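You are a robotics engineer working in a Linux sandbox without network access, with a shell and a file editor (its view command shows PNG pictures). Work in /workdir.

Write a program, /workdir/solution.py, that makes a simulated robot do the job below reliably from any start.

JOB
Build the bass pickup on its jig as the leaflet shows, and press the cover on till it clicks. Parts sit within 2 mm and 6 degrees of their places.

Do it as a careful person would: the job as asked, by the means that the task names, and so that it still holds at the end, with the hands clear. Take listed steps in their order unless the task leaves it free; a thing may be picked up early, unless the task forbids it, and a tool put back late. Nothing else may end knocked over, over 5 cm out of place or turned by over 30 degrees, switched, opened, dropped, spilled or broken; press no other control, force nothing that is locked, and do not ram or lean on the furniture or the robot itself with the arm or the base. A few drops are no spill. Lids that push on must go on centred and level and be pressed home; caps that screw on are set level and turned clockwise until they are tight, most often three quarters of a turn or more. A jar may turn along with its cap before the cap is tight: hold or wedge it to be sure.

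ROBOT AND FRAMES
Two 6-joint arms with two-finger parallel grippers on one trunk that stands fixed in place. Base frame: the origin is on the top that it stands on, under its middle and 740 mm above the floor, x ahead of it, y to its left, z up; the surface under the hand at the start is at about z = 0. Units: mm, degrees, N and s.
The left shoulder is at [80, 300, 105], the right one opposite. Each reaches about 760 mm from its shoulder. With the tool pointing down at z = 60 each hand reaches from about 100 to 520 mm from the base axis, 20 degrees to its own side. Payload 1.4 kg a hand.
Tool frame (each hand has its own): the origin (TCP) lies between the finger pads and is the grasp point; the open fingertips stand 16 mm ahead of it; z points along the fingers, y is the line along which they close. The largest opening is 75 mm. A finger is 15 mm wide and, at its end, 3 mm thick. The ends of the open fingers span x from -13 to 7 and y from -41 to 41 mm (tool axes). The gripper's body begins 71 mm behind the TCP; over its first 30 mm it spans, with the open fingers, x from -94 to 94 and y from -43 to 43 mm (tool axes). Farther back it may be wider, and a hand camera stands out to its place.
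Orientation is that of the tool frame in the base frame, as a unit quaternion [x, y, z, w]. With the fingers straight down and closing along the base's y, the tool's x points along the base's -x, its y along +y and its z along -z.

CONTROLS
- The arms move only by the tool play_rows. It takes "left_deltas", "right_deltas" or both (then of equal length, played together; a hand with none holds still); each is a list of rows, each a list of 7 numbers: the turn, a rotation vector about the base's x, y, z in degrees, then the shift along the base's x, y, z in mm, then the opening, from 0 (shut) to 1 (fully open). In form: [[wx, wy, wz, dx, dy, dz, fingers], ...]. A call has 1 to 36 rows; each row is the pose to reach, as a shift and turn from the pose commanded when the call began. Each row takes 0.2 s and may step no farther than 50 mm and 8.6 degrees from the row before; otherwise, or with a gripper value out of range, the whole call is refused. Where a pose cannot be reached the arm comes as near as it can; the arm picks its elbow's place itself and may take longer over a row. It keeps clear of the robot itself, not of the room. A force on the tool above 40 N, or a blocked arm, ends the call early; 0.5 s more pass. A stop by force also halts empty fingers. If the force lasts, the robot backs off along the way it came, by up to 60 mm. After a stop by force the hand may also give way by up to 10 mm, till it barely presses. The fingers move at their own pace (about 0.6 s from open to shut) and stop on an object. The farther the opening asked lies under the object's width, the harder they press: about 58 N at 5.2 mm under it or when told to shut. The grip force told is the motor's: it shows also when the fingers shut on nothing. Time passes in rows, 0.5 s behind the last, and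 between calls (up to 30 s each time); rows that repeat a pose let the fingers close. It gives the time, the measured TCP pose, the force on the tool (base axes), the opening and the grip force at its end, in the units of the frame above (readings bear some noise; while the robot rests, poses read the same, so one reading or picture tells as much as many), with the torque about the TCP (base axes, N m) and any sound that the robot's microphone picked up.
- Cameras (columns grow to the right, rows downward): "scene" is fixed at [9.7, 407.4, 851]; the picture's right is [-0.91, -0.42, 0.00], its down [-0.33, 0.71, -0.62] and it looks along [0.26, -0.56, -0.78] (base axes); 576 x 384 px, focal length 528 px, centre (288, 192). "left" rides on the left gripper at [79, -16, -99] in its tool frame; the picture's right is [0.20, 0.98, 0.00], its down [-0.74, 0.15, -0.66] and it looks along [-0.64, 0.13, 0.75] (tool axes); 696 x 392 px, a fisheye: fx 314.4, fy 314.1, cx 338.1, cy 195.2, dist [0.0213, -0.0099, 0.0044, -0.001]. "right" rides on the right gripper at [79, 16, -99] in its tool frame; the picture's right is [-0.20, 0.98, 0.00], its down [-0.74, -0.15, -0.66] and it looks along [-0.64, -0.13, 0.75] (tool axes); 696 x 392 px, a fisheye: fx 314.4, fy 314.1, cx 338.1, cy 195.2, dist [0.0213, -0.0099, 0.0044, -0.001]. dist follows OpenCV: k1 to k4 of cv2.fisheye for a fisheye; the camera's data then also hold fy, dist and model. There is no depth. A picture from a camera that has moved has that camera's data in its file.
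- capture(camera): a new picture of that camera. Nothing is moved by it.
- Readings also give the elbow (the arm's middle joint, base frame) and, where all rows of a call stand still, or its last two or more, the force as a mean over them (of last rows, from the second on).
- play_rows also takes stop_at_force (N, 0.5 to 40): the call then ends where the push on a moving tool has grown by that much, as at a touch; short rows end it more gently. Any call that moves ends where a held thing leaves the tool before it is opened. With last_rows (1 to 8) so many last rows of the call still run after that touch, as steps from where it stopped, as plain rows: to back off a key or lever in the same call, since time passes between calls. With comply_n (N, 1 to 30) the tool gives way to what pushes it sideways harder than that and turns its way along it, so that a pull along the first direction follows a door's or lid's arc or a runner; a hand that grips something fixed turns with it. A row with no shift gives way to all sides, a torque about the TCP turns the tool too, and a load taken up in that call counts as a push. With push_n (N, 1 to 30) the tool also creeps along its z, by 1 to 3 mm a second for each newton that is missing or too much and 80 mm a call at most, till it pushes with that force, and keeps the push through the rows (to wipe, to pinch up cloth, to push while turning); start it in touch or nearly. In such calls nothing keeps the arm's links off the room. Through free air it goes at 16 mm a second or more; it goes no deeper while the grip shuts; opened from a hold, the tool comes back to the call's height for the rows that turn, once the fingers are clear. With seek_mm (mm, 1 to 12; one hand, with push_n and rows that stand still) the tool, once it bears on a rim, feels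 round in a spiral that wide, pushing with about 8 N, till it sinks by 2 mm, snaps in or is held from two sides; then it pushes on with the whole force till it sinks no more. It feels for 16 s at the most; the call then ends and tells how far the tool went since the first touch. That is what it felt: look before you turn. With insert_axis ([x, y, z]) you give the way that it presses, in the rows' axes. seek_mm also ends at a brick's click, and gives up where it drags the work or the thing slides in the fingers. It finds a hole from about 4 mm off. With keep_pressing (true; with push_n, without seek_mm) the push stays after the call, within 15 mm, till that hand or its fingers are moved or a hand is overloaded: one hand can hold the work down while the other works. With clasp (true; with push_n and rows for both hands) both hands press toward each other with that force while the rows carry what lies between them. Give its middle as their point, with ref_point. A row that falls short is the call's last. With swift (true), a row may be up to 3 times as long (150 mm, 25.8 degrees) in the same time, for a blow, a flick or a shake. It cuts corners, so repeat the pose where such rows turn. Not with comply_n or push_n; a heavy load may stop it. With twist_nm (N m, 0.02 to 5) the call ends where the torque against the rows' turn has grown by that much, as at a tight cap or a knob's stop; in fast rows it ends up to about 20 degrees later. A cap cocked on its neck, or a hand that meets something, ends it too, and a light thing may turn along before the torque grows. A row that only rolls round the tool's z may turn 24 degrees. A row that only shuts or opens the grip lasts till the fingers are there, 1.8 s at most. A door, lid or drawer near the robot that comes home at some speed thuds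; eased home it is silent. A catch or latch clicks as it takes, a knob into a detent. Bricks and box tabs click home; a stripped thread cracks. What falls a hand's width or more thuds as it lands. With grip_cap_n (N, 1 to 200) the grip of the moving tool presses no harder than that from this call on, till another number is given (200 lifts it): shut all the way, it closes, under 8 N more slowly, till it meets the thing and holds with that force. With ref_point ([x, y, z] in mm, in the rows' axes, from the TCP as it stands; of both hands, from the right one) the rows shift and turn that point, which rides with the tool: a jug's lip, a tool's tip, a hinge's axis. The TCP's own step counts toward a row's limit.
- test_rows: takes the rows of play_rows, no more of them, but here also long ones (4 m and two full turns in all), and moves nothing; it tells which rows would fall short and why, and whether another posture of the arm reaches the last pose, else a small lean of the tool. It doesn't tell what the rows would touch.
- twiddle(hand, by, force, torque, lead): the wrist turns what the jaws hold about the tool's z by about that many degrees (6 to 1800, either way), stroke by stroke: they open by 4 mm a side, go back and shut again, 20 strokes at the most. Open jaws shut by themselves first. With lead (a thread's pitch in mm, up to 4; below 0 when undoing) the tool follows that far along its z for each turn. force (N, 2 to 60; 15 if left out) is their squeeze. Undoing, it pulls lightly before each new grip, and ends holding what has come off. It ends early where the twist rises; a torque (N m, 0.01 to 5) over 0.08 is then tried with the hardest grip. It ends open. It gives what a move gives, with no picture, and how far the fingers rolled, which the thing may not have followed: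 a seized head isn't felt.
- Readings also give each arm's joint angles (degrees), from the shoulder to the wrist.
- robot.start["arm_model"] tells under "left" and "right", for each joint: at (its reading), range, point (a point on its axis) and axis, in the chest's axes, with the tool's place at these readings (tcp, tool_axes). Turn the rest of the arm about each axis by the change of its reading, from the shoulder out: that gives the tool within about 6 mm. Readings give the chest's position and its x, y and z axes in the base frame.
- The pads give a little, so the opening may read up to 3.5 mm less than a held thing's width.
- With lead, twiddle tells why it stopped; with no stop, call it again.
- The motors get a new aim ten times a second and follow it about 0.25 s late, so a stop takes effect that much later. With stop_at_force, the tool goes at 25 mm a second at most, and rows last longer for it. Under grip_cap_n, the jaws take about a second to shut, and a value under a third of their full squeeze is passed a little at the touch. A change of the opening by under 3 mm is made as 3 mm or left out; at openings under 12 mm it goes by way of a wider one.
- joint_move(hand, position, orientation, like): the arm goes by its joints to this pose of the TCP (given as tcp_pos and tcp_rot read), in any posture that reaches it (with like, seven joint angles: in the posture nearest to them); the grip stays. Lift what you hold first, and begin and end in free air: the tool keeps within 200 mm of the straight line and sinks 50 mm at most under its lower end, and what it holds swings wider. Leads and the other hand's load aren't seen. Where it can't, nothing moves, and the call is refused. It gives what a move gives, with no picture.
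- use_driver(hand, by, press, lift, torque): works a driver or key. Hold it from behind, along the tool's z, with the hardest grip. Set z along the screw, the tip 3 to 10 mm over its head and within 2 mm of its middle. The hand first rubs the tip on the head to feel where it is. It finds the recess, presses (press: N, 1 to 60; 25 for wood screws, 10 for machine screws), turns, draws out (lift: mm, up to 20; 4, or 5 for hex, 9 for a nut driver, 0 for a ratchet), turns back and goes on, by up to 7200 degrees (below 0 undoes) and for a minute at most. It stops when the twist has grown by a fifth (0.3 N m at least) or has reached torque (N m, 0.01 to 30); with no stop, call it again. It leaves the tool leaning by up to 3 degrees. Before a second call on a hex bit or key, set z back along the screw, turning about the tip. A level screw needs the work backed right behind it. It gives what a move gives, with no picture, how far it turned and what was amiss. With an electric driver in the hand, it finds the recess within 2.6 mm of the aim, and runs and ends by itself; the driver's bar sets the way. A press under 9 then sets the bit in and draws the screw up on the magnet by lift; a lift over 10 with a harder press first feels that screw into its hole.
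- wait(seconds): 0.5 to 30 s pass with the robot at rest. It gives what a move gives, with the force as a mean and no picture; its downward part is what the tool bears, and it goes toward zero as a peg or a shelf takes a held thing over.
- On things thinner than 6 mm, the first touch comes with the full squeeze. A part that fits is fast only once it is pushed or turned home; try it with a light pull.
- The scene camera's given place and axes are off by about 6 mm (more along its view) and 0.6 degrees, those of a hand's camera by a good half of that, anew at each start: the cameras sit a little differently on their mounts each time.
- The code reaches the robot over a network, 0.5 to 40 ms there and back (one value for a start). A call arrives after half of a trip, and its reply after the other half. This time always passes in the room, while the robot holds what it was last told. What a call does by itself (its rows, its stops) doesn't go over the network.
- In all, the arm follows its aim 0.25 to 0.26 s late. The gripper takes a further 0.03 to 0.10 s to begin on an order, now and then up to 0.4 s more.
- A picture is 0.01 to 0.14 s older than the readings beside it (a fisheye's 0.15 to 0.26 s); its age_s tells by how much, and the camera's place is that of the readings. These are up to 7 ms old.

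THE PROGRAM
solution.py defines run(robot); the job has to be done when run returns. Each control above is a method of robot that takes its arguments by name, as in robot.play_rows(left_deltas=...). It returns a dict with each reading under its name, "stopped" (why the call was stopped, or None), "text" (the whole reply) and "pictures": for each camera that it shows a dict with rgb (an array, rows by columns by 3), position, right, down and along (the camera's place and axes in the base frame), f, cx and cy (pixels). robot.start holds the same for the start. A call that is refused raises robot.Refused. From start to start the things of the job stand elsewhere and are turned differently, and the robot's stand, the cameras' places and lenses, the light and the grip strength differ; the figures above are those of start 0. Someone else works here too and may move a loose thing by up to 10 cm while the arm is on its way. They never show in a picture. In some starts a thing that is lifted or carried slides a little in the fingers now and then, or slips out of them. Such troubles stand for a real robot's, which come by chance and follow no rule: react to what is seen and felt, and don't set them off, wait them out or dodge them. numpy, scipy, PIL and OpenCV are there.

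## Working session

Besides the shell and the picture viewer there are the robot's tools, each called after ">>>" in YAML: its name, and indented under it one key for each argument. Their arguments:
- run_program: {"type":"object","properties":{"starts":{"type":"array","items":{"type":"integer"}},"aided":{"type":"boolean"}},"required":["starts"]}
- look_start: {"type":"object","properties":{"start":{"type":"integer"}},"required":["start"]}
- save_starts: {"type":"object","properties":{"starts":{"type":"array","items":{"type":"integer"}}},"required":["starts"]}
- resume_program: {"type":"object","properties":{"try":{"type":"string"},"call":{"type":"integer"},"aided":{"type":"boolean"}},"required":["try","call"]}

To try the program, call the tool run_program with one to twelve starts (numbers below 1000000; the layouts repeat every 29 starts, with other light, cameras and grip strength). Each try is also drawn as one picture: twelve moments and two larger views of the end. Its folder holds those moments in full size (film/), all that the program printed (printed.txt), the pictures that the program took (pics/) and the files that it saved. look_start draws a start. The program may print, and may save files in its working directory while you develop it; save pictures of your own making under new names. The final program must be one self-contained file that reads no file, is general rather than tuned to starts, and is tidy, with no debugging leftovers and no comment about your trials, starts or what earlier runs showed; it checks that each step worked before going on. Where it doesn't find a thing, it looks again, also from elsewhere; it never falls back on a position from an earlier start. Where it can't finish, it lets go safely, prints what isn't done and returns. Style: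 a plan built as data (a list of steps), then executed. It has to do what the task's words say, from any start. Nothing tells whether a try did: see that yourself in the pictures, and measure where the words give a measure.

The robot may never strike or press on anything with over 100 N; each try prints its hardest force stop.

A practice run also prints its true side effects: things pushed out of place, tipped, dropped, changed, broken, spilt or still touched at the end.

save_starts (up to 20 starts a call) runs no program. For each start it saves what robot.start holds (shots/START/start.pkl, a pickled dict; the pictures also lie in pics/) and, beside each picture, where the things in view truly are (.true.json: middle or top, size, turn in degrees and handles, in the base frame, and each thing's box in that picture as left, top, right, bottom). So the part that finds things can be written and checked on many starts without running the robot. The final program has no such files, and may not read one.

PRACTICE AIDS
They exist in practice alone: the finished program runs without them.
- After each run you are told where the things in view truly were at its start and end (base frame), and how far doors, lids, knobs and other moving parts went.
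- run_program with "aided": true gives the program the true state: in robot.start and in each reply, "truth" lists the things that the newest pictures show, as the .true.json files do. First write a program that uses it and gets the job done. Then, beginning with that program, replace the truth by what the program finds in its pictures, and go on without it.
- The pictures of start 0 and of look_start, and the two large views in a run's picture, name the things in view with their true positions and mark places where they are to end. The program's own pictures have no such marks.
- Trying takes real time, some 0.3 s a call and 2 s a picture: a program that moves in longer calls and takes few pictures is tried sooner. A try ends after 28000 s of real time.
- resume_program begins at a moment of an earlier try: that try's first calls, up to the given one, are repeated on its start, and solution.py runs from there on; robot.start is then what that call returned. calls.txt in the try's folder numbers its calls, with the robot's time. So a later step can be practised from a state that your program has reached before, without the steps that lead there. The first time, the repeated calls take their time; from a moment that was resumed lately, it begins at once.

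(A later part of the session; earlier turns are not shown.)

```bash
cd /workdir; cat > dev/logs.py <<'E'
import pickle,glob,numpy as np
def load(run,start=None):
    d=glob.glob(f'/workdir/runs/{run:03d}_start{start if start is not None else "*"}')[0]
    return pickle.load(open(d+'/log.pkl','rb'))
def pics(log):
    out=[];last=None
    for n,kw,r,cmd in log:
        if 'left_tcp_pos' in r: last=r
        for c,p in r.get('pictures',{}).items(): out.append((c,p,last,cmd))
    return out
E
cat > tmp/a.py <<'E'
import sys; sys.path.insert(0,'dev')
from logs import *; import cv2
rows=[]
for s in (3,32,61):
    P=pics(load(6,s))
    R=[p for c,p,l,_ in P if c=='right'];L=[p for c,p,l,_ in P if c=='left']
    print(len(R),len(L),{k:v for k,v in R[0].items() if k!='rgb'})
    g=lambda im:(255*(im[::-1,::-1][:290,110:600]/255.)**0.5).astype(np.uint8)
    rows.append(np.hstack([g(R[0]['rgb']),g(R[3]['rgb']),g(L[0]['rgb']),g(L[3]['rgb'])]))
cv2.imwrite('tmp/a.png',np.vstack(rows)[...,::-1])
P=pics(load(6,3));R=[p for c,p,l,_ in P if c=='right']
ims=[r['rgb'][::-1,::-1] for r in R[-9:]]
cv2.imwrite('tmp/b.png',np.vstack([np.hstack(ims[i*3:i*3+3]) for i in range(3)])[...,::-1])
E
python3 tmp/a.py
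```

```text
37 33 {'position': array([ 271.3, -234.2,  209.6]), 'right': array([ 2.018e-01,  9.794e-01, -4.000e-04]), 'down': array([ 0.7477, -0.1538,  0.646 ]), 'along': array([ 0.6327, -0.1306, -0.7634]), 'f': 314.4, 'cx': 338.1, 'cy': 195.2, 'fy': 314.1, 'dist': array([ 0.0213, -0.0099,  0.0044, -0.001 ]), 'model': 'fisheye', 'age_s': 0.173}
37 33 {'position': array([ 270.6, -233.6,  208.8]), 'right': array([0.2034, 0.9791, 0.0021]), 'down': array([ 0.746 , -0.1563,  0.6473]), 'along': array([ 0.634 , -0.1301, -0.7623]), 'f': 314.4, 'cx': 338.1, 'cy': 195.2, 'fy': 314.1, 'dist': array([ 0.0213, -0.0099,  0.0044, -0.001 ]), 'model': 'fisheye', 'age_s': 0.168}
37 33 {'position': array([ 272.9, -233.4,  209.1]), 'right': array([2.016e-01, 9.795e-01, 3.000e-04]), 'down': array([ 0.7488, -0.1543,  0.6445]), 'along': array([ 0.6314, -0.1296, -0.7646]), 'f': 314.4, 'cx': 338.1, 'cy': 195.2, 'fy': 314.1, 'dist': array([ 0.0213, -0.0099,  0.0044, -0.001 ]), 'model': 'fisheye', 'age_s': 0.188}
```

View /workdir/tmp/a.png

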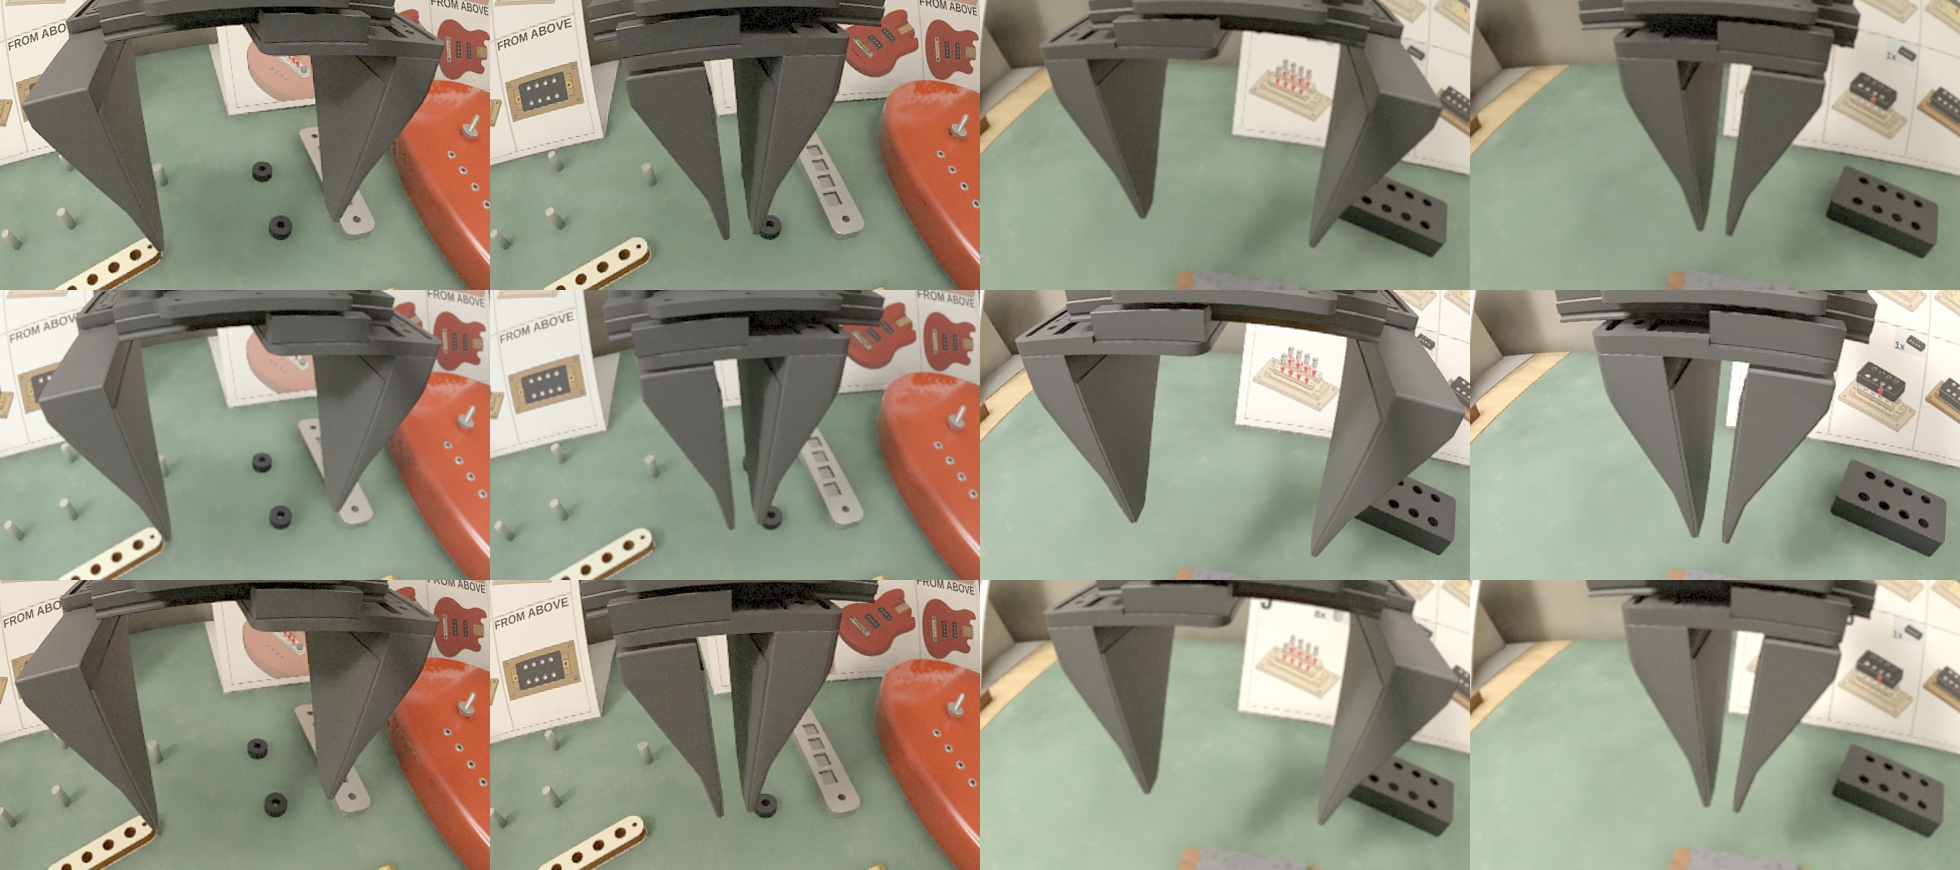

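View /workdir/tmp/b.png

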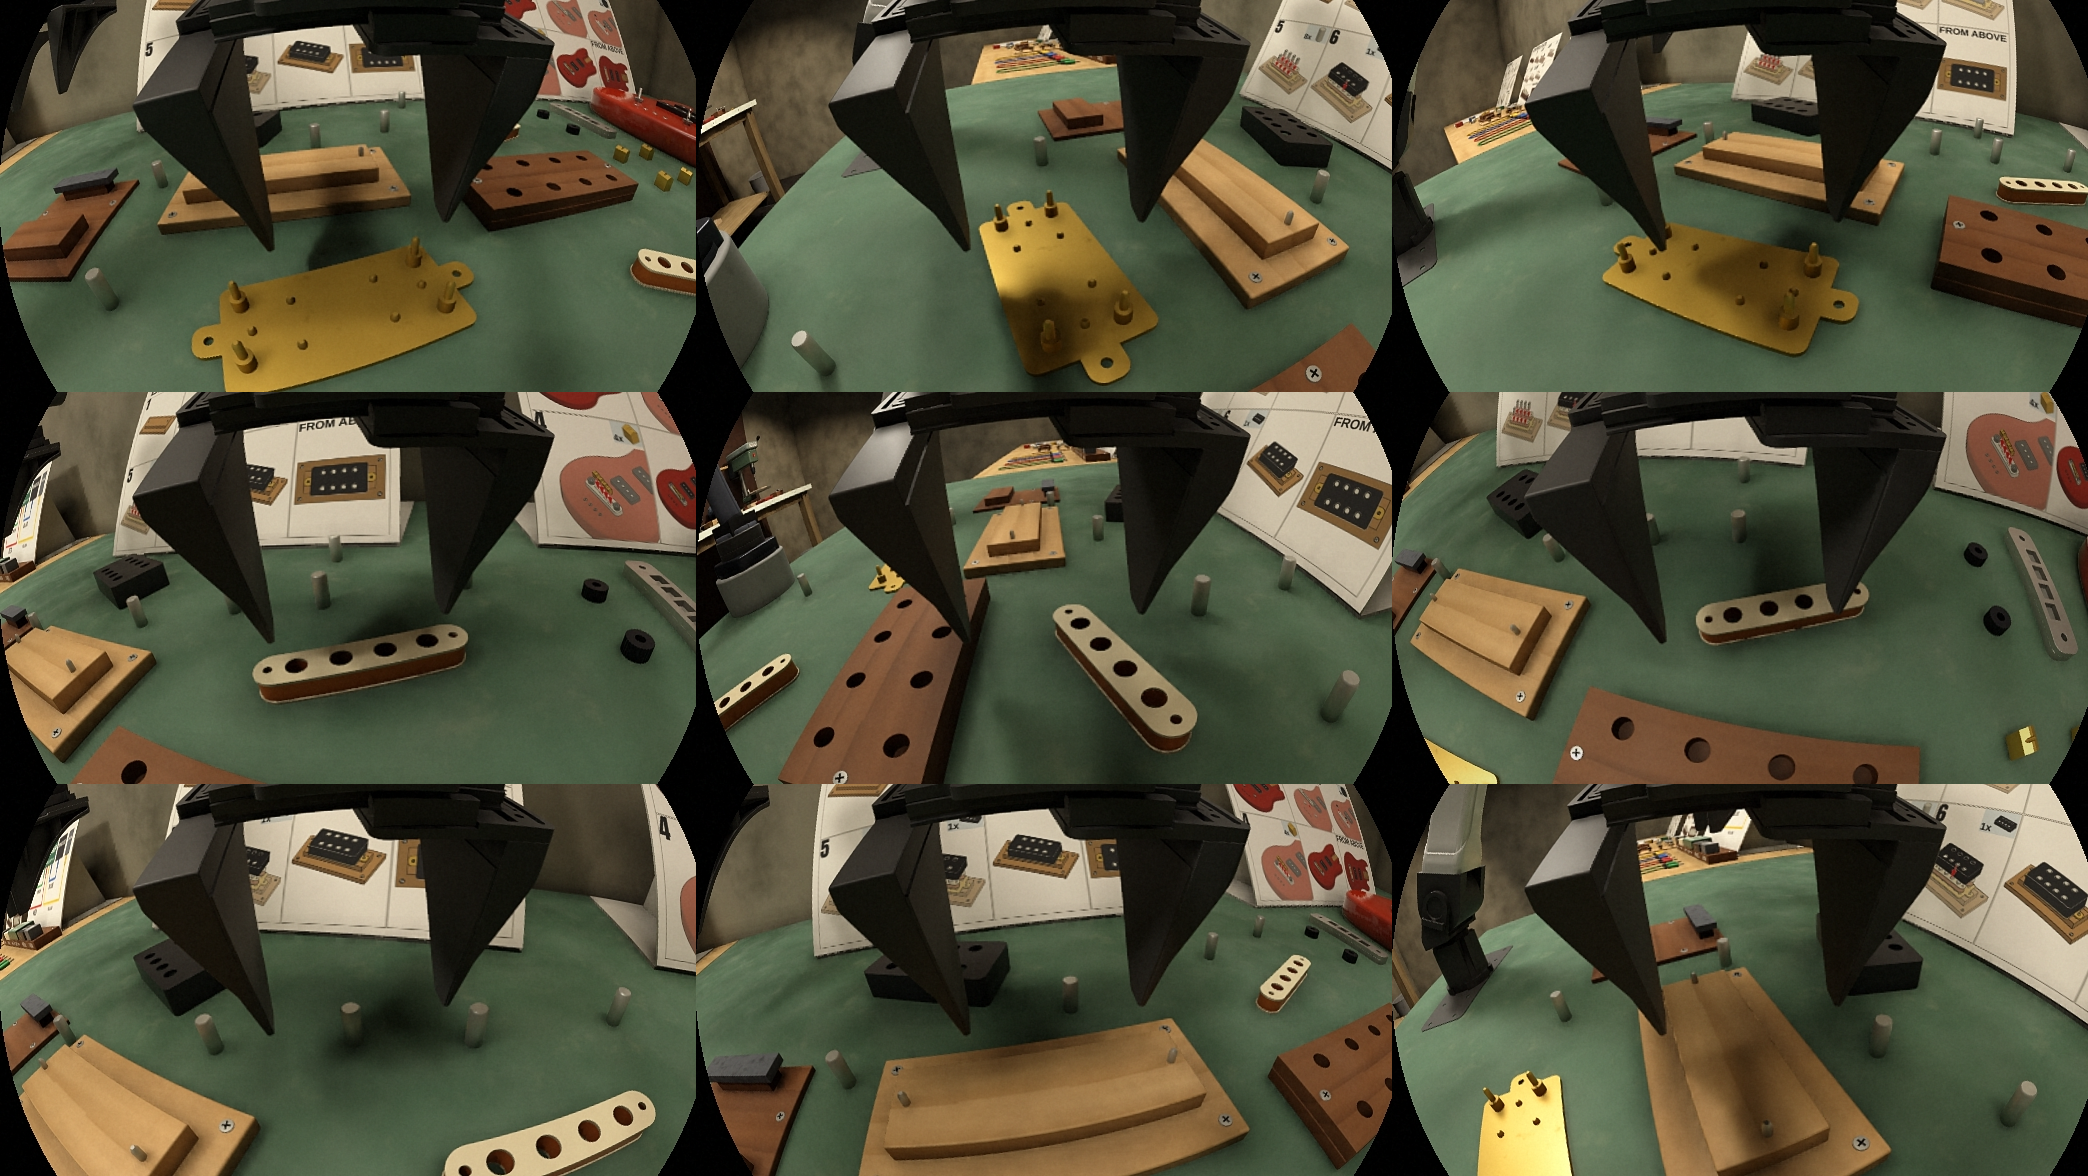

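```bash
cd /workdir; cat > dev/geo.py <<'E'
import numpy as np, cv2
from scipy.spatial.transform import Rotation

def rot(v):
    """Rotation matrix of a rotation vector in radians."""
    return cv2.Rodrigues(np.asarray(v, float).reshape(3))[0]

def rotvec(R):
    return Rotation.from_matrix(R[:3, :3]).as_rotvec()

def pose(R=np.eye(3), p=(0, 0, 0)):
    T = np.eye(4)
    T[:3, :3], T[:3, 3] = R, p
    return T

def flat(x=0., y=0., z=0., yaw=0.):
    """Level pose, yaw in degrees."""
    return pose(rot([0, 0, np.radians(yaw)]), (x, y, z))

def inv(T):
    return pose(T[:3, :3].T, -T[:3, :3].T @ T[:3, 3])

def apply(T, P):
    return np.asarray(P, float) @ T[:3, :3].T + T[:3, 3]

def step_of(v):
    return pose(rot(v[:3]), v[3:6])

def twist_of(T):
    return np.r_[rotvec(T), T[:3, 3]]

def unit(v):
    v = np.asarray(v, float)
    return v / (np.linalg.norm(v, axis=-1, keepdims=True) + 1e-12)

class View:
    def __init__(self, pic):
        self.rgb = np.ascontiguousarray(pic["rgb"], dtype=np.float32)
        self.h, self.w = self.rgb.shape[:2]
        self.f = np.array([pic["f"], pic.get("fy", pic["f"])])
        self.c = np.array([pic["cx"], pic["cy"]]) - 0.5
        self.dist = np.array(pic["dist"]) if pic.get("model") == "fisheye" else None
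        axes = np.array([pic["right"], pic["down"], pic["along"]], float).T
        self.given = pose(Rotation.from_matrix(axes).as_matrix(), pic["position"])
        self.T = self.given.copy()

    def pixels(self, P):
        """Pixels of points given in the camera's frame."""
        if self.dist is None:
            return P[..., :2] / np.maximum(P[..., 2:], 1e-3) * self.f + self.c
        r = np.hypot(P[..., 0], P[..., 1]) + 1e-9
        a = np.minimum(np.arctan2(r, P[..., 2]), 1.5)
        k, s = self.dist, a * a
        d = a * (1 + s * (k[0] + s * (k[1] + s * (k[2] + s * k[3]))))
        return P[..., :2] * (d / r)[..., None] * self.f + self.c

    def rays(self, uv):
        m = (np.asarray(uv, float) - self.c) / self.f
        if self.dist is None:
            return unit(np.concatenate([m, np.ones_like(m[..., :1])], -1))
        d = np.linalg.norm(m, axis=-1, keepdims=True) + 1e-9
        a, k = d, self.dist
        for _ in range(5):
            s = a * a
            a = d / (1 + s * (k[0] + s * (k[1] + s * (k[2] + s * k[3]))))
        return np.concatenate([m / d * np.sin(a), np.cos(a)], -1)

    def project(self, P):
        return self.pixels(apply(inv(self.T), P))

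    def on_plane(self, uv, z):
        d = self.rays(uv) @ self.T[:3, :3].T
        return self.T[:3, 3] + d * ((z - self.T[2, 3]) / np.minimum(d[..., 2:], -1e-3))
E
cat > tmp/a.py <<'E'
import sys; sys.path.insert(0,'dev')
from logs import *; from geo import *
P=pics(load(6,3));R=[View(p) for c,p,l,_ in P if c=='right']
best=sorted(R[6:28],key=lambda v:v.T[2,2])[:2]
out=[]
for v in best:
    X,Y=np.meshgrid(np.arange(430,160,-.33),np.arange(330,-260,-.33),indexing='ij')
    uv=v.project(np.stack([X,Y,0*X+9],-1)).astype(np.float32)
    im=cv2.remap(v.rgb,uv[...,0],uv[...,1],cv2.INTER_CUBIC).clip(0,255).astype(np.uint8)
    for x in range(200,430,50):
        for y in range(-250,330,50):
            c=(int((330-y)/.33),int((430-x)/.33)); cv2.drawMarker(im,c,(255,0,255),0,8); cv2.putText(im,f'{x},{y}',c,0,.35,(255,255,255))
    out.append(im)
cv2.imwrite('tmp/a.png',np.vstack(out)[...,::-1])
E
python3 tmp/a.py
```

```text
(no output)
```

View /workdir/tmp/a.png

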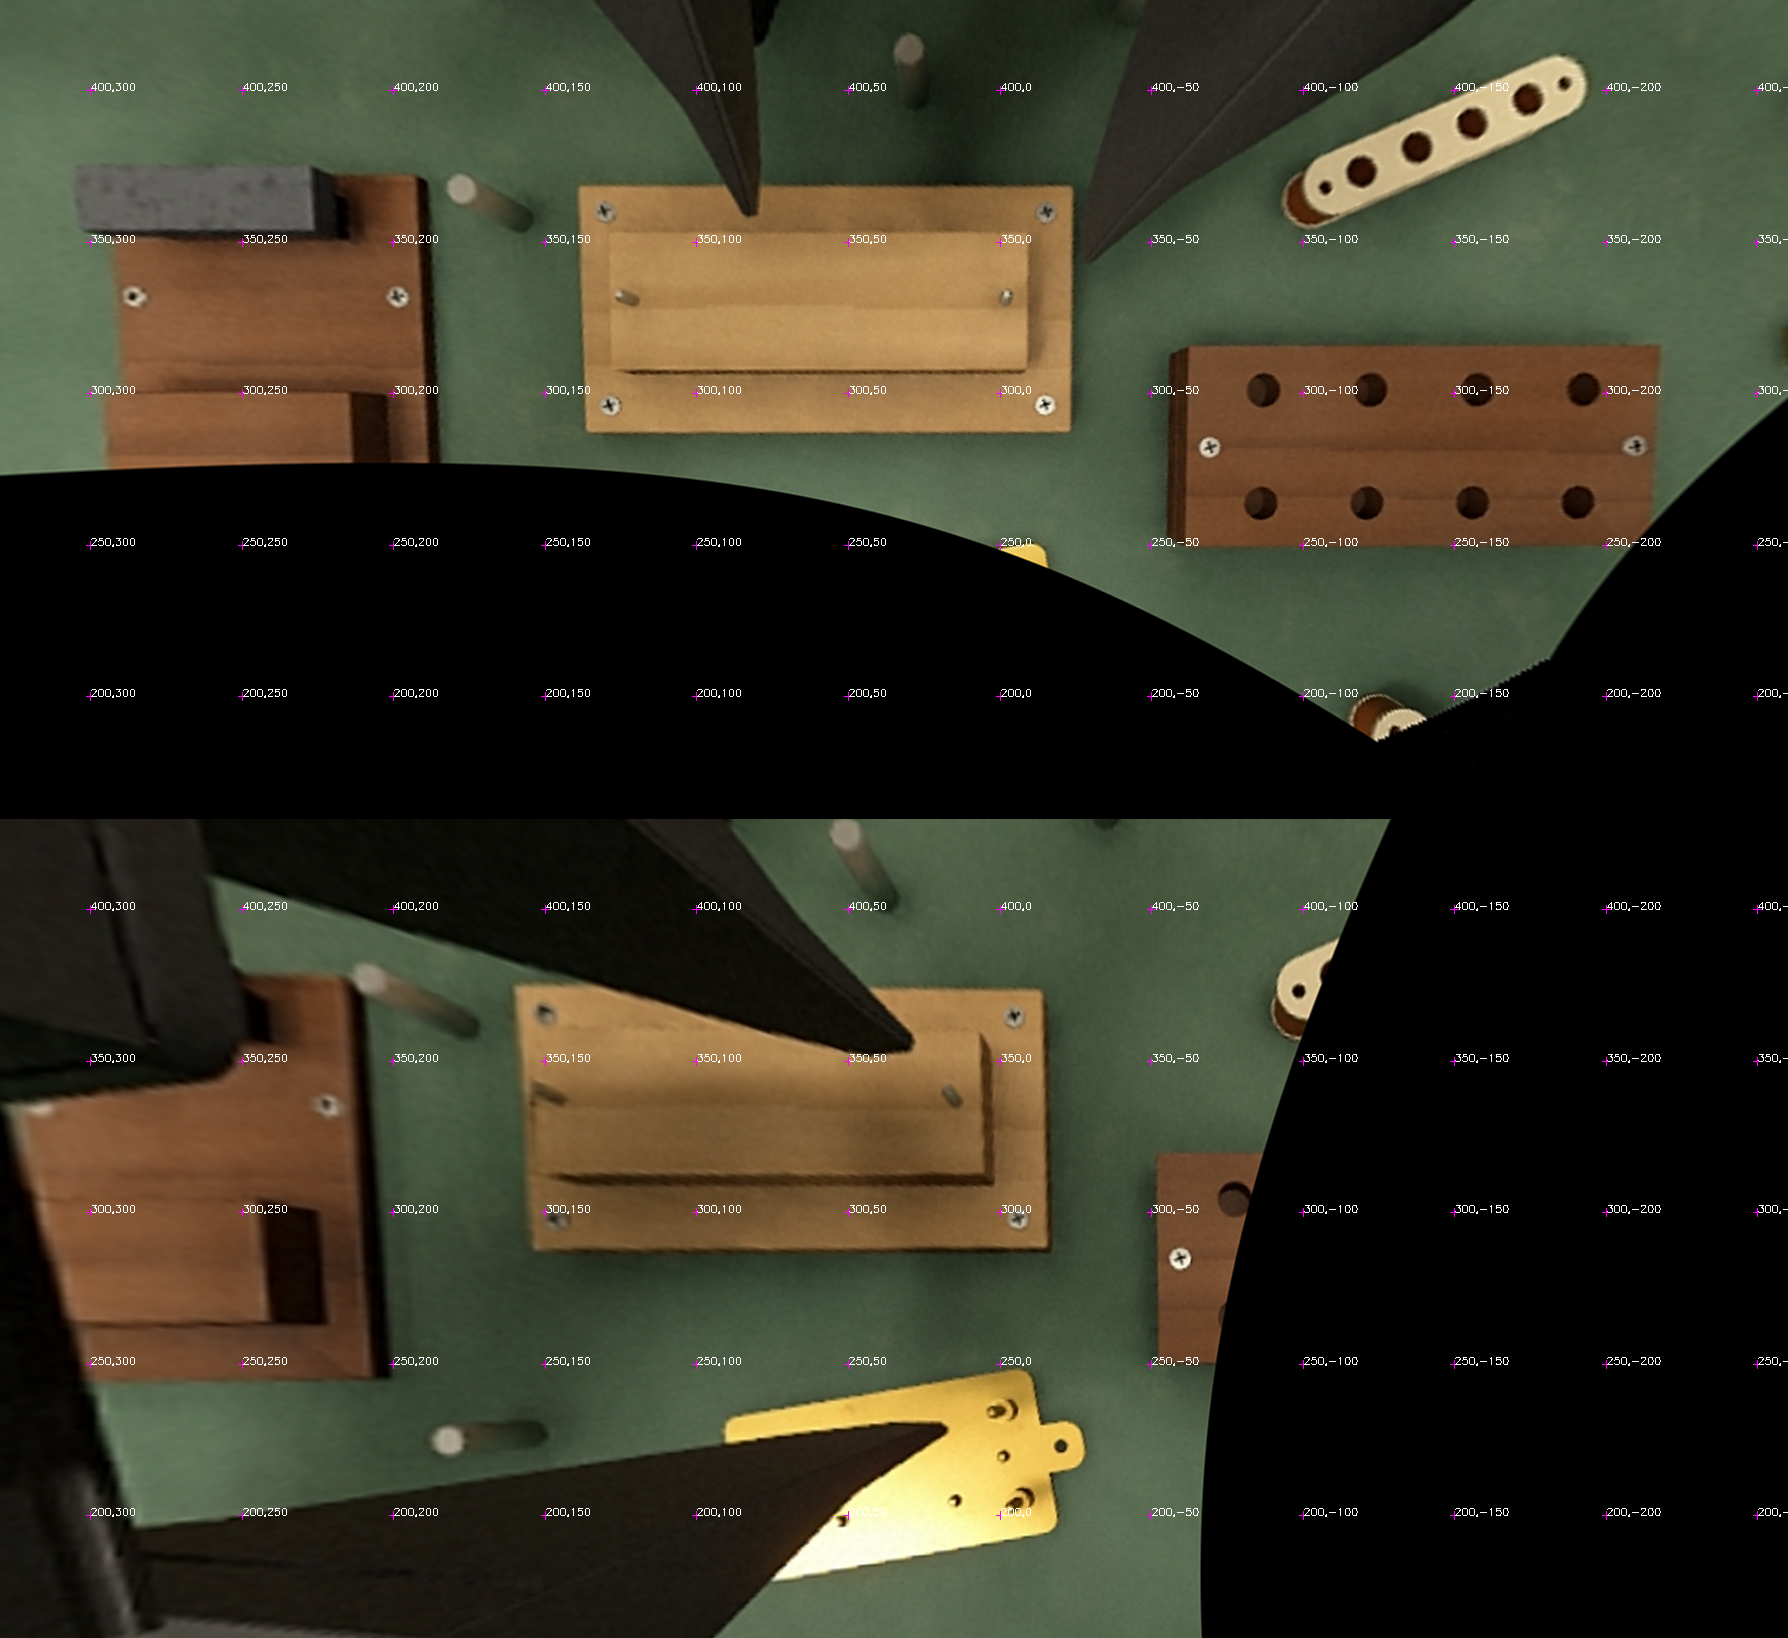

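```bash
cd /workdir; cat > dev/shp.py <<'E'
from geo import *
ANY, LIGHT, DARK, WARM = 0, 1, 2, 3   # what is known of an edge: inside lighter, darker, or less green

def rounded(lx, ly, r, n, centre=(0, 0)):
    """Points and outward normals round a rectangle with round corners; n = points on (long side, short side, corner)."""
    P, N = [], []
    for k, (sx, sy) in enumerate(((1, 1), (-1, 1), (-1, -1), (1, -1))):
        c = np.array([sx * (lx / 2 - r), sy * (ly / 2 - r)])
        for a in (k + (np.arange(n[2]) + .5) / max(n[2], 1)) * np.pi / 2:
            N.append([np.cos(a), np.sin(a)])
            P.append(c + r * np.array(N[-1]))
        out = np.array([np.cos((k + 1) * np.pi / 2), np.sin((k + 1) * np.pi / 2)])
        end = c * ((-1, 1) if k % 2 == 0 else (1, -1))
        for t in (np.arange(n[k % 2]) + .5) / max(n[k % 2], 1):
            P.append(c + t * (end - c) + r * out)
            N.append(out)
    return np.array(P) + centre, np.array(N)

class Shape:
    def __init__(self):
        self.parts, self.solids, self.posts = [], [], []

    def edge(self, P, N, z, kind, facing=None, weight=1., tag=0):
        """A level edge; facing: 1 where its wall faces the camera, -1 where it faces away."""
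        n = len(P)
        self.parts.append(np.c_[P, np.full(n, z), N, np.zeros(n), np.full(n, kind), np.full(n, facing or 0), np.full(n, weight), np.full(n, tag)])

    def solid(self, lx, ly, r, z0, z1, centre=(0, 0)):
        a = np.arange(16) * np.pi / 8 if r > .6 else np.arange(4) * np.pi / 2
        n = np.c_[np.cos(a), np.sin(a), 0 * a]
        d = np.abs(n[:, :2]) @ [lx / 2 - r, ly / 2 - r] + r + n[:, :2] @ centre
        self.solids.append(np.vstack([np.c_[n, d], [0, 0, 1, z1], [0, 0, -1, -z0]]))

    def block(self, lx, ly, r, z0, z1, n, near=LIGHT, far=ANY, foot=DARK, centre=(0, 0), wfoot=.5):
        P, N = rounded(lx, ly, r, n, centre)
        for z, kind, facing, w in ((z1, near, 1, 1), (z1, far, -1, 1), (z0, foot, 1, wfoot)):
            if kind is not None:
                self.edge(P, N, z, kind, facing, w)
        self.solid(lx, ly, r, z0, z1, centre)

    def ring(self, x, y, z, r, kind, n=12, weight=1.):
        self.edge(*rounded(2 * r, 2 * r, r, (0, 0, n // 4), (x, y)), z, kind, weight=weight)

    def post(self, x, y, r, z0, z1, kind, n, weight=1.):
        self.solid(2 * r, 2 * r, r * .999, z0, z1, (x, y))
        if n:
            self.posts += [(x, y, r, z, kind, weight) for z in z0 + (np.arange(n) + .5) / n * (z1 - z0)]

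    def done(self):
        self.table = np.vstack(self.parts)
        self.posts = np.array(self.posts).reshape(-1, 6)
        return self

    def outline(self, eye):
        """Edge points, their directions, outward directions, kinds and weights, and which of them face the eye."""
        t = self.table
        P, out, kind, w = t[:, :3], t[:, 3:6], t[:, 6], t[:, 8]
        along = np.c_[-out[:, 1], out[:, 0], 0 * w]
        side = np.sum(unit(eye - P) * out, 1)
        ok = (t[:, 7] == 0) | (t[:, 7] * side > 0)
        ok &= (t[:, 7] <= 0) | (side > .12)
        if len(self.posts):
            q = np.repeat(self.posts, 2, 0)
            d = eye[:2] - q[:, :2]
            dist = np.linalg.norm(d, axis=1)
            a = np.arctan2(d[:, 1], d[:, 0]) + np.tile([1, -1], len(q) // 2) * np.arccos(np.minimum(q[:, 2] / dist, 1))
            o = np.c_[np.cos(a), np.sin(a), 0 * a]
            P = np.vstack([P, np.c_[q[:, :2], q[:, 3]] + o * q[:, 2:3]])
            along = np.vstack([along, np.tile([0, 0, 1], (len(q), 1))])
            out, kind, w = np.vstack([out, o]), np.r_[kind, q[:, 4]], np.r_[w, q[:, 5]]
            ok = np.r_[ok, dist > 5 * q[:, 2]]
        return P, along, out, kind.astype(int), w, ok

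def hidden(P, eye, solids, grow):
    """Which points lie behind one of the convex solids, each grown by a margin."""
    hit = np.zeros(len(P), bool)
    D = eye - P
    for s in solids:
        gap = s[:, 3] + grow - P @ s[:, :3].T
        rate = D @ s[:, :3].T
        t = gap / np.where(np.abs(rate) < 1e-9, 1e-9, rate)
        enter = np.where(rate < 0, t, 0).max(1)
        leave = np.where(rate >= 0, t, 1).min(1)
        hit |= enter < leave
    return hit

def moved(solids, T):
    out = []
    for s in solids:
        n = s[:, :3] @ T[:3, :3].T
        out.append(np.c_[n, s[:, 3] + n @ T[:3, 3]])
    return out

def prepare(view):
    im = view.rgb
    lum = im.mean(2)
    warm = 130 * np.log((im[..., 0] + 6) / (im[..., 1] + 6))
    view.feat = np.dstack([im, warm]).astype(np.float32)
    view.grad = {}
    view.lum, view.warm = lum, warm

def gradients(view, sigma):
    if sigma not in view.grad:
        chans = np.dstack([60 * np.log(view.lum + 12), view.warm * .6]).astype(np.float32)
        b = cv2.GaussianBlur(chans, (0, 0), sigma)
        s = np.hypot(sigma, .9) * 2.5 / 8
        view.grad[sigma] = np.dstack([cv2.Sobel(b, -1, 1, 0) * s, cv2.Sobel(b, -1, 0, 1) * s])
    return view.grad[sigma]

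class Seen:
    """The edge points of some shapes that a camera can see, in the frame of the whole."""
    def __init__(self, view, C, members, blockers=()):
        eye = inv(C)[:3, 3]
        rows = []
        own = [moved(s.solids, T) for s, T in members]
        foreign = [s for s in moved(blockers, inv(C))]
        for i, (s, T) in enumerate(members):
            P, along, out, kind, w, ok = s.outline(apply(inv(T), eye))
            P, along, out = apply(T, P), along @ T[:3, :3].T, out @ T[:3, :3].T
            idx = np.nonzero(ok)[0]
            uv = view.pixels(apply(C, P[idx]))
            idx = idx[(uv[:, 0] > 5) & (uv[:, 1] > 5) & (uv[:, 0] < view.w - 6) & (uv[:, 1] < view.h - 6) & (np.linalg.norm((uv - view.c) / view.f, axis=1) < 1.08)]
            idx = idx[~hidden(P[idx], eye, own[i], -.15)]
            lifted = P[idx] + 3 * unit(eye - P[idx])
            idx = idx[~hidden(lifted, eye, [x for j, o in enumerate(own) if j != i for x in o] + foreign, .8)]
            rows.append(np.c_[P[idx], along[idx], out[idx], kind[idx], w[idx], np.full(len(idx), i), idx])
        t = np.vstack(rows)
        self.P, self.along, self.out = t[:, :3], t[:, 3:6], t[:, 6:9]
        self.kind, self.w, self.member, self.index = t[:, 9].astype(int), t[:, 10], t[:, 11].astype(int), t[:, 12].astype(int)

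    def image(self, view, C):
        uv = view.pixels(apply(C, self.P))
        t = unit(view.pixels(apply(C, self.P + .2 * self.along)) - uv)
        n = np.c_[-t[:, 1], t[:, 0]]
        o = view.pixels(apply(C, self.P + .2 * self.out)) - uv
        return uv, n * np.where(np.sum(n * o, 1) < 0, -1, 1)[:, None]

def scores(view, seen, Cs, sigma, most=160):
    """How well the picture's edges agree with each of the poses Cs."""
    g = gradients(view, sigma)
    pick = np.linspace(0, len(seen.P) - 1, min(most, len(seen.P))).astype(int)
    P, kind, w = seen.P[pick], seen.kind[pick], seen.w[pick]
    n = seen.image(view, Cs[len(Cs) // 2])[1][pick].astype(np.float32)
    Pc = (np.einsum('kij,nj->kni', Cs[:, :3, :3], P) + Cs[:, None, :3, 3]).astype(np.float32)
    uv = view.pixels(Pc).astype(np.float32)
    v = cv2.remap(g, uv[..., 0], uv[..., 1], cv2.INTER_LINEAR)
    dl = v[..., 0] * n[:, 0] + v[..., 2] * n[:, 1]
    dw = v[..., 1] * n[:, 0] + v[..., 3] * n[:, 1]
    r = np.where(kind == ANY, dl * dl + dw * dw, np.where(kind == WARM, np.minimum(dw, 0) ** 2 * 2, np.maximum(dl * np.where(kind == LIGHT, -1, 1), 0) ** 2))
    return (r / ((v * v).sum(-1) + 12 ** 2)) @ w / w.sum()

STEP = .5
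def measure(view, uv, n, kind, reach):
    """Offset along each normal to the best edge within reach, and that edge's strength."""
    k = int(np.ceil(reach / STEP)) + 5
    s = np.arange(-k, k + 1) * STEP
    t = np.c_[n[:, 1], -n[:, 0]]
    prof = 0
    for side in (-.7, .7):
        q = (uv[:, None] + side * t[:, None] + s[None, :, None] * n[:, None]).astype(np.float32)
        prof = prof + cv2.remap(view.feat, q[..., 0], q[..., 1], cv2.INTER_CUBIC) / 2
    x = np.arange(-4, 5) * STEP
    kern = x * np.exp(-x * x / (2 * .7 ** 2))
    kern /= np.sum(kern * x)
    d = sum(kern[i] * prof[:, i:prof.shape[1] - 8 + i] for i in range(9))
    s = s[4:-4]
    dl = d[..., :3].mean(-1)
    mag = np.sqrt((d[..., :3] ** 2).mean(-1))
    K = kind[:, None]
    r = np.where(K == ANY, mag, np.where(K == LIGHT, -dl, np.where(K == DARK, dl, -d[..., 3])))
    peak = (r[:, 1:-1] >= r[:, :-2]) & (r[:, 1:-1] > r[:, 2:])
    i = np.argmax(np.where(peak, np.sqrt(np.maximum(r[:, 1:-1], 0)) * np.exp(-.7 * (s[1:-1] / reach) ** 2), -1), 1) + 1
    j = np.arange(len(uv))
    a, b, c = r[j, i - 1], r[j, i], r[j, i + 1]
    off = s[i] + STEP * np.clip(.5 * (a - c) / np.minimum(a - 2 * b + c, -1e-6), -1, 1)
    return off, np.where(peak[j, i - 1], np.maximum(b, 0), 0)

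def jacobian(view, C, P, n):
    """Change of each point's place along its normal with a twist of the body in its own frame."""
    Pc = apply(C, P)
    uv = view.pixels(Pc)
    g = np.stack([np.sum((view.pixels(Pc + .01 * e) - uv) * n, 1) / .01 for e in C[:3, :3].T], 1)
    return np.c_[np.cross(P, g), g]

def refine(view, C, members, blockers=(), reaches=(4, 3, 2, 1.5, 1.5), prior=None):
    C0 = C
    for it, reach in enumerate(reaches):
        if it in (0, 2): seen = Seen(view, C, members, blockers)
        if len(seen.P) < 8: return None
        uv, n = seen.image(view, C)
        off, strength = measure(view, uv, n, seen.kind, reach)
        base = seen.w * strength ** 2 / (strength ** 2 + 3 ** 2)
        J = jacobian(view, C, seen.P, n)
        W = np.diag(1 / np.array([.3] * 3 + [50] * 3) ** 2) if prior is None else prior
        e0 = twist_of(inv(C0) @ C)
        x = np.zeros(6)
        for _ in range(6):
            res = off - J @ x
            w = base / (1 + (res / (reach * .3)) ** 2) / .6 ** 2
            H = J.T @ (J * w[:, None])
            x = np.linalg.solve(H + W, J.T @ (w * off) - W @ e0)
        C = C @ step_of(x)
    good = (np.abs(res) < .8) & (strength > 1.5)
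    return dict(C=C, H=H, good=good, seen=seen, res=res, uv=uv + off[:, None] * n, n=n, base=base, share=(good * seen.w).sum() / seen.w.sum())

def draw(view, fits, path=None, scale=2, box=None):
    im = cv2.resize(view.rgb.astype(np.uint8), None, fx=scale, fy=scale, interpolation=cv2.INTER_CUBIC)
    for f in fits:
        if f is None: continue
        uv = view.pixels(apply(f['C'], f['seen'].P))
        for p, g in zip(uv, f['good']):
            cv2.circle(im, tuple(int(x) for x in ((p + .5) * scale - .5) * 8), 9, (0, 255, 255) if g else (255, 0, 0), -1, cv2.LINE_AA, 3)
    if box is not None:
        x, y, w, h = [int(b * scale) for b in box]; im = im[max(y,0):y + h, max(x,0):x + w]
    if view.dist is not None: im = im[::-1, ::-1]
    if path: cv2.imwrite(path, im[..., ::-1])
    return im
E
cat > dev/models.py <<'E'
from shp import *
from scipy.spatial import ConvexHull
DIM=dict(
 jig=dict(lx=156,ly=78,h=9,px=128,py=43,ph=19,pin=58,pr=1.7,pinh=26,sx=70,sy=31,sr=3.4),
 plate=dict(lx=102,ly=55,r=4,t=1.6,el=128,ew=15,er=6,hx=58,hr=2.1,px=41,py=14.5,pr=3.4,ph=7.6,qr=1.7,qh=17),
 coil=dict(lx=95,ly=19,h=12,a=9.5,b=28.5,r=5,e=41,er=2.1),
 cover=dict(lx=102,ly=55,r=4,h=22,a=9.5,b=28.5,y=14.5,hr=5),
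 bar=dict(lx=70,ly=19,h=6),
 pole=dict(r=4.75,h=22),
 rack=dict(lx=142,ly=62,h=18,a=16,b=48,y=17,hr=5.2,sx=64,sr=3.3),
 stand=dict(lx=125,ly=100,h=5,sx=0,sy=43,sr=3.3,bx=-32,blx=40,bly=76,bh=17),
)
class D(dict): __getattr__=dict.__getitem__
def make(name,d):
    d=D(d); s=Shape(); Q=[(i,j) for i in (-1,1) for j in (-1,1)]
    if name=='jig':
        s.block(d.lx,d.ly,0,0,d.h,(30,15,0),LIGHT,WARM,None)
        s.block(d.px,d.py,0,d.h,d.ph,(25,9,0),LIGHT,None,DARK)
        for i,j in Q: s.ring(i*d.sx,j*d.sy,d.h,d.sr,ANY,8)
        for i in (-1,1): s.post(i*d.pin,0,d.pr,d.ph,d.pinh,ANY,3)
    if name=='plate':
        P,N=rounded(d.lx,d.ly,d.r,(30,16,3)); k=np.abs(rounded(102,55,4,(30,16,3))[0][:,1])>9
        s.edge(P[k],N[k],d.t,LIGHT,1); s.edge(P[k],N[k],d.t,ANY,-1); s.solid(d.lx,d.ly,d.r,0,d.t)
        P,N=rounded(d.el,d.ew,d.er,(50,1,4)); k=np.abs(rounded(128,15,6,(50,1,4))[0][:,0])>53
        s.edge(P[k],N[k],d.t,LIGHT,1); s.edge(P[k],N[k],d.t,ANY,-1); s.solid(d.el,d.ew,d.er,0,d.t)
        for i in (-1,1): s.ring(i*d.hx,0,d.t,d.hr,DARK,8)
        for i,j in Q:
            s.block(2*d.pr,2*d.pr,d.pr,d.t,d.ph,(0,0,3),LIGHT,None,DARK,(i*d.px,j*d.py))
            s.post(i*d.px,j*d.py,d.pr,d.t,d.ph,DARK,2,.5); s.post(i*d.px,j*d.py,d.qr,d.ph,d.qh,ANY,3,.5)
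    if name=='coil':
        s.block(d.lx,d.ly,d.ly/2,0,d.h,(24,0,5),LIGHT,LIGHT,None)
        for i in (-1,1):
            s.ring(i*d.a,0,d.h,d.r,DARK); s.ring(i*d.b,0,d.h,d.r,DARK); s.ring(i*d.e,0,d.h,d.er,DARK,8)
    if name=='cover':
        s.block(d.lx,d.ly,d.r,0,d.h,(28,14,3),LIGHT,DARK,DARK)
        for i,j in Q: s.ring(i*d.a,j*d.y,d.h,d.hr,DARK); s.ring(i*d.b,j*d.y,d.h,d.hr,DARK)
    if name=='bar': s.block(d.lx,d.ly,0,0,d.h,(24,7,0),LIGHT,ANY,None)
    if name=='pole':
        s.block(2*d.r,2*d.r,d.r,0,d.h,(0,0,4),LIGHT,WARM,WARM); s.post(0,0,d.r,0,d.h,WARM,8)
    if name=='rack':
        s.block(d.lx,d.ly,0,0,d.h,(28,12,0),LIGHT,WARM,None)
        for i,j in Q: s.ring(i*d.a,j*d.y,d.h,d.hr,DARK); s.ring(i*d.b,j*d.y,d.h,d.hr,DARK)
        for i in (-1,1): s.ring(i*d.sx,0,d.h,d.sr,LIGHT,8)
    if name=='stand':
        s.block(d.lx,d.ly,0,0,d.h,(24,20,0),LIGHT,WARM,None)
        s.block(d.blx,d.bly,0,d.h,d.bh,(8,14,0),LIGHT,None,DARK,(d.bx,0))
        for i in (-1,1): s.ring(d.sx,i*d.sy,d.h,d.sr,LIGHT,8)
    return s.done()
def hull(V):
    e=ConvexHull(V).equations; e=np.unique(e.round(4),axis=0); return np.c_[e[:,:3],-e[:,3]]
def hand_solids(width):
    out=[]
    for s in (-1,1):
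        V=[(x,s*(width/2+y),z) for x,y,z in [(4,-2,19),(-8,-2,19),(4,6,19),(-8,6,19),(22,-2,-55),(-24,-2,-55),(22,34,-55),(-24,34,-55),(22,34,-70),(-24,34,-70),(22,-2,-70),(-24,-2,-70)]]
        out.append(hull(np.array(V,float)))
    out.append(hull(np.array([(x,y,z) for x in(-40,40) for y in (-60,60) for z in (-55,-100)],float)))
    return out
E
cat > dev/ba.py <<'E'
import sys,itertools
from logs import *; from models import *
np.set_printoptions(precision=2,suppress=True,linewidth=170)
from scipy.spatial.transform import Rotation as Rot
OBJ=[('jig',330,55,0,90),('plate',215,24,0,99),('coil',164,-171,0,55),('coil',382,-147,0,113),('cover',459,111,0,70),('bar',358,235,15,-90),
 ('rack',285,-120,0,90),('stand',315,235,0,0)]+[('pole',x,y,0,0) for x,y in [(428,-49),(469,-196),(230,141),(360,155),(514,-95),(401,22),(107,-17),(440,-109)]]
def views(run,start):
    out=[]
    for c,p,l,cmd in pics(load(run,start)):
        if c=='scene': continue
        v=View(p); prepare(v); v.hand=c; v.q=np.array(l[c+'_joint angles'])[[0,1,3,4,5,6]]
        v.tool=pose(Rot.from_quat(l[c+'_tcp_rot']).as_matrix(),l[c+'_tcp_pos']); v.width=l[c+'_grip_width']; v.cmd=cmd[c]
        v.block=moved(hand_solids(v.width),inv(v.given)@v.tool); out.append(v)
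    return out
def init(v,members):
    C=inv(v.T); tcp=apply(inv(v.given),v.tool[:3,3])
    for sigma,ra,na,rt,nt in ((5,.14,13,0,1),(3,.02,3,8,5),(2,.012,3,3,3),(2,.006,3,2,3)):
        seen=Seen(v,C,members,v.block)
        A=[rot(a) for a in itertools.product(np.linspace(-ra,ra,na),repeat=3)]
        Cs=np.array([pose(R,tcp-R@tcp+t)@C for R in A for t in itertools.product(np.linspace(-rt,rt,nt),repeat=3)])
        sc=scores(v,seen,Cs,sigma,300); C=Cs[np.argmax(sc)]
    return refine(v,C,members,v.block,(5,4,3,2,2),np.zeros((6,6)))
if __name__=='__main__':
    V=views(6,3); members=[(make(n,DIM[n]),flat(x,y,z,a)) for n,x,y,z,a in OBJ]
    ims=[]
    for i in (8,12,20,29,45,50):
        f=init(V[i],members); print(i,f['share']); ims.append(draw(V[i],[f],scale=1.4))
    cv2.imwrite('/workdir/tmp/a.png',np.vstack([np.hstack(ims[i:i+2]) for i in (0,2,4)])[...,::-1])
E
time python3 dev/ba.py
```

```text
8 0.38306878306878306
12 0.3989120580235721
20 0.541622760800843
29 0.3366906474820144
45 0.672929120409906
50 0.3664259927797834
real	0m6.363s
user	0m6.467s
sys	0m1.149s
```

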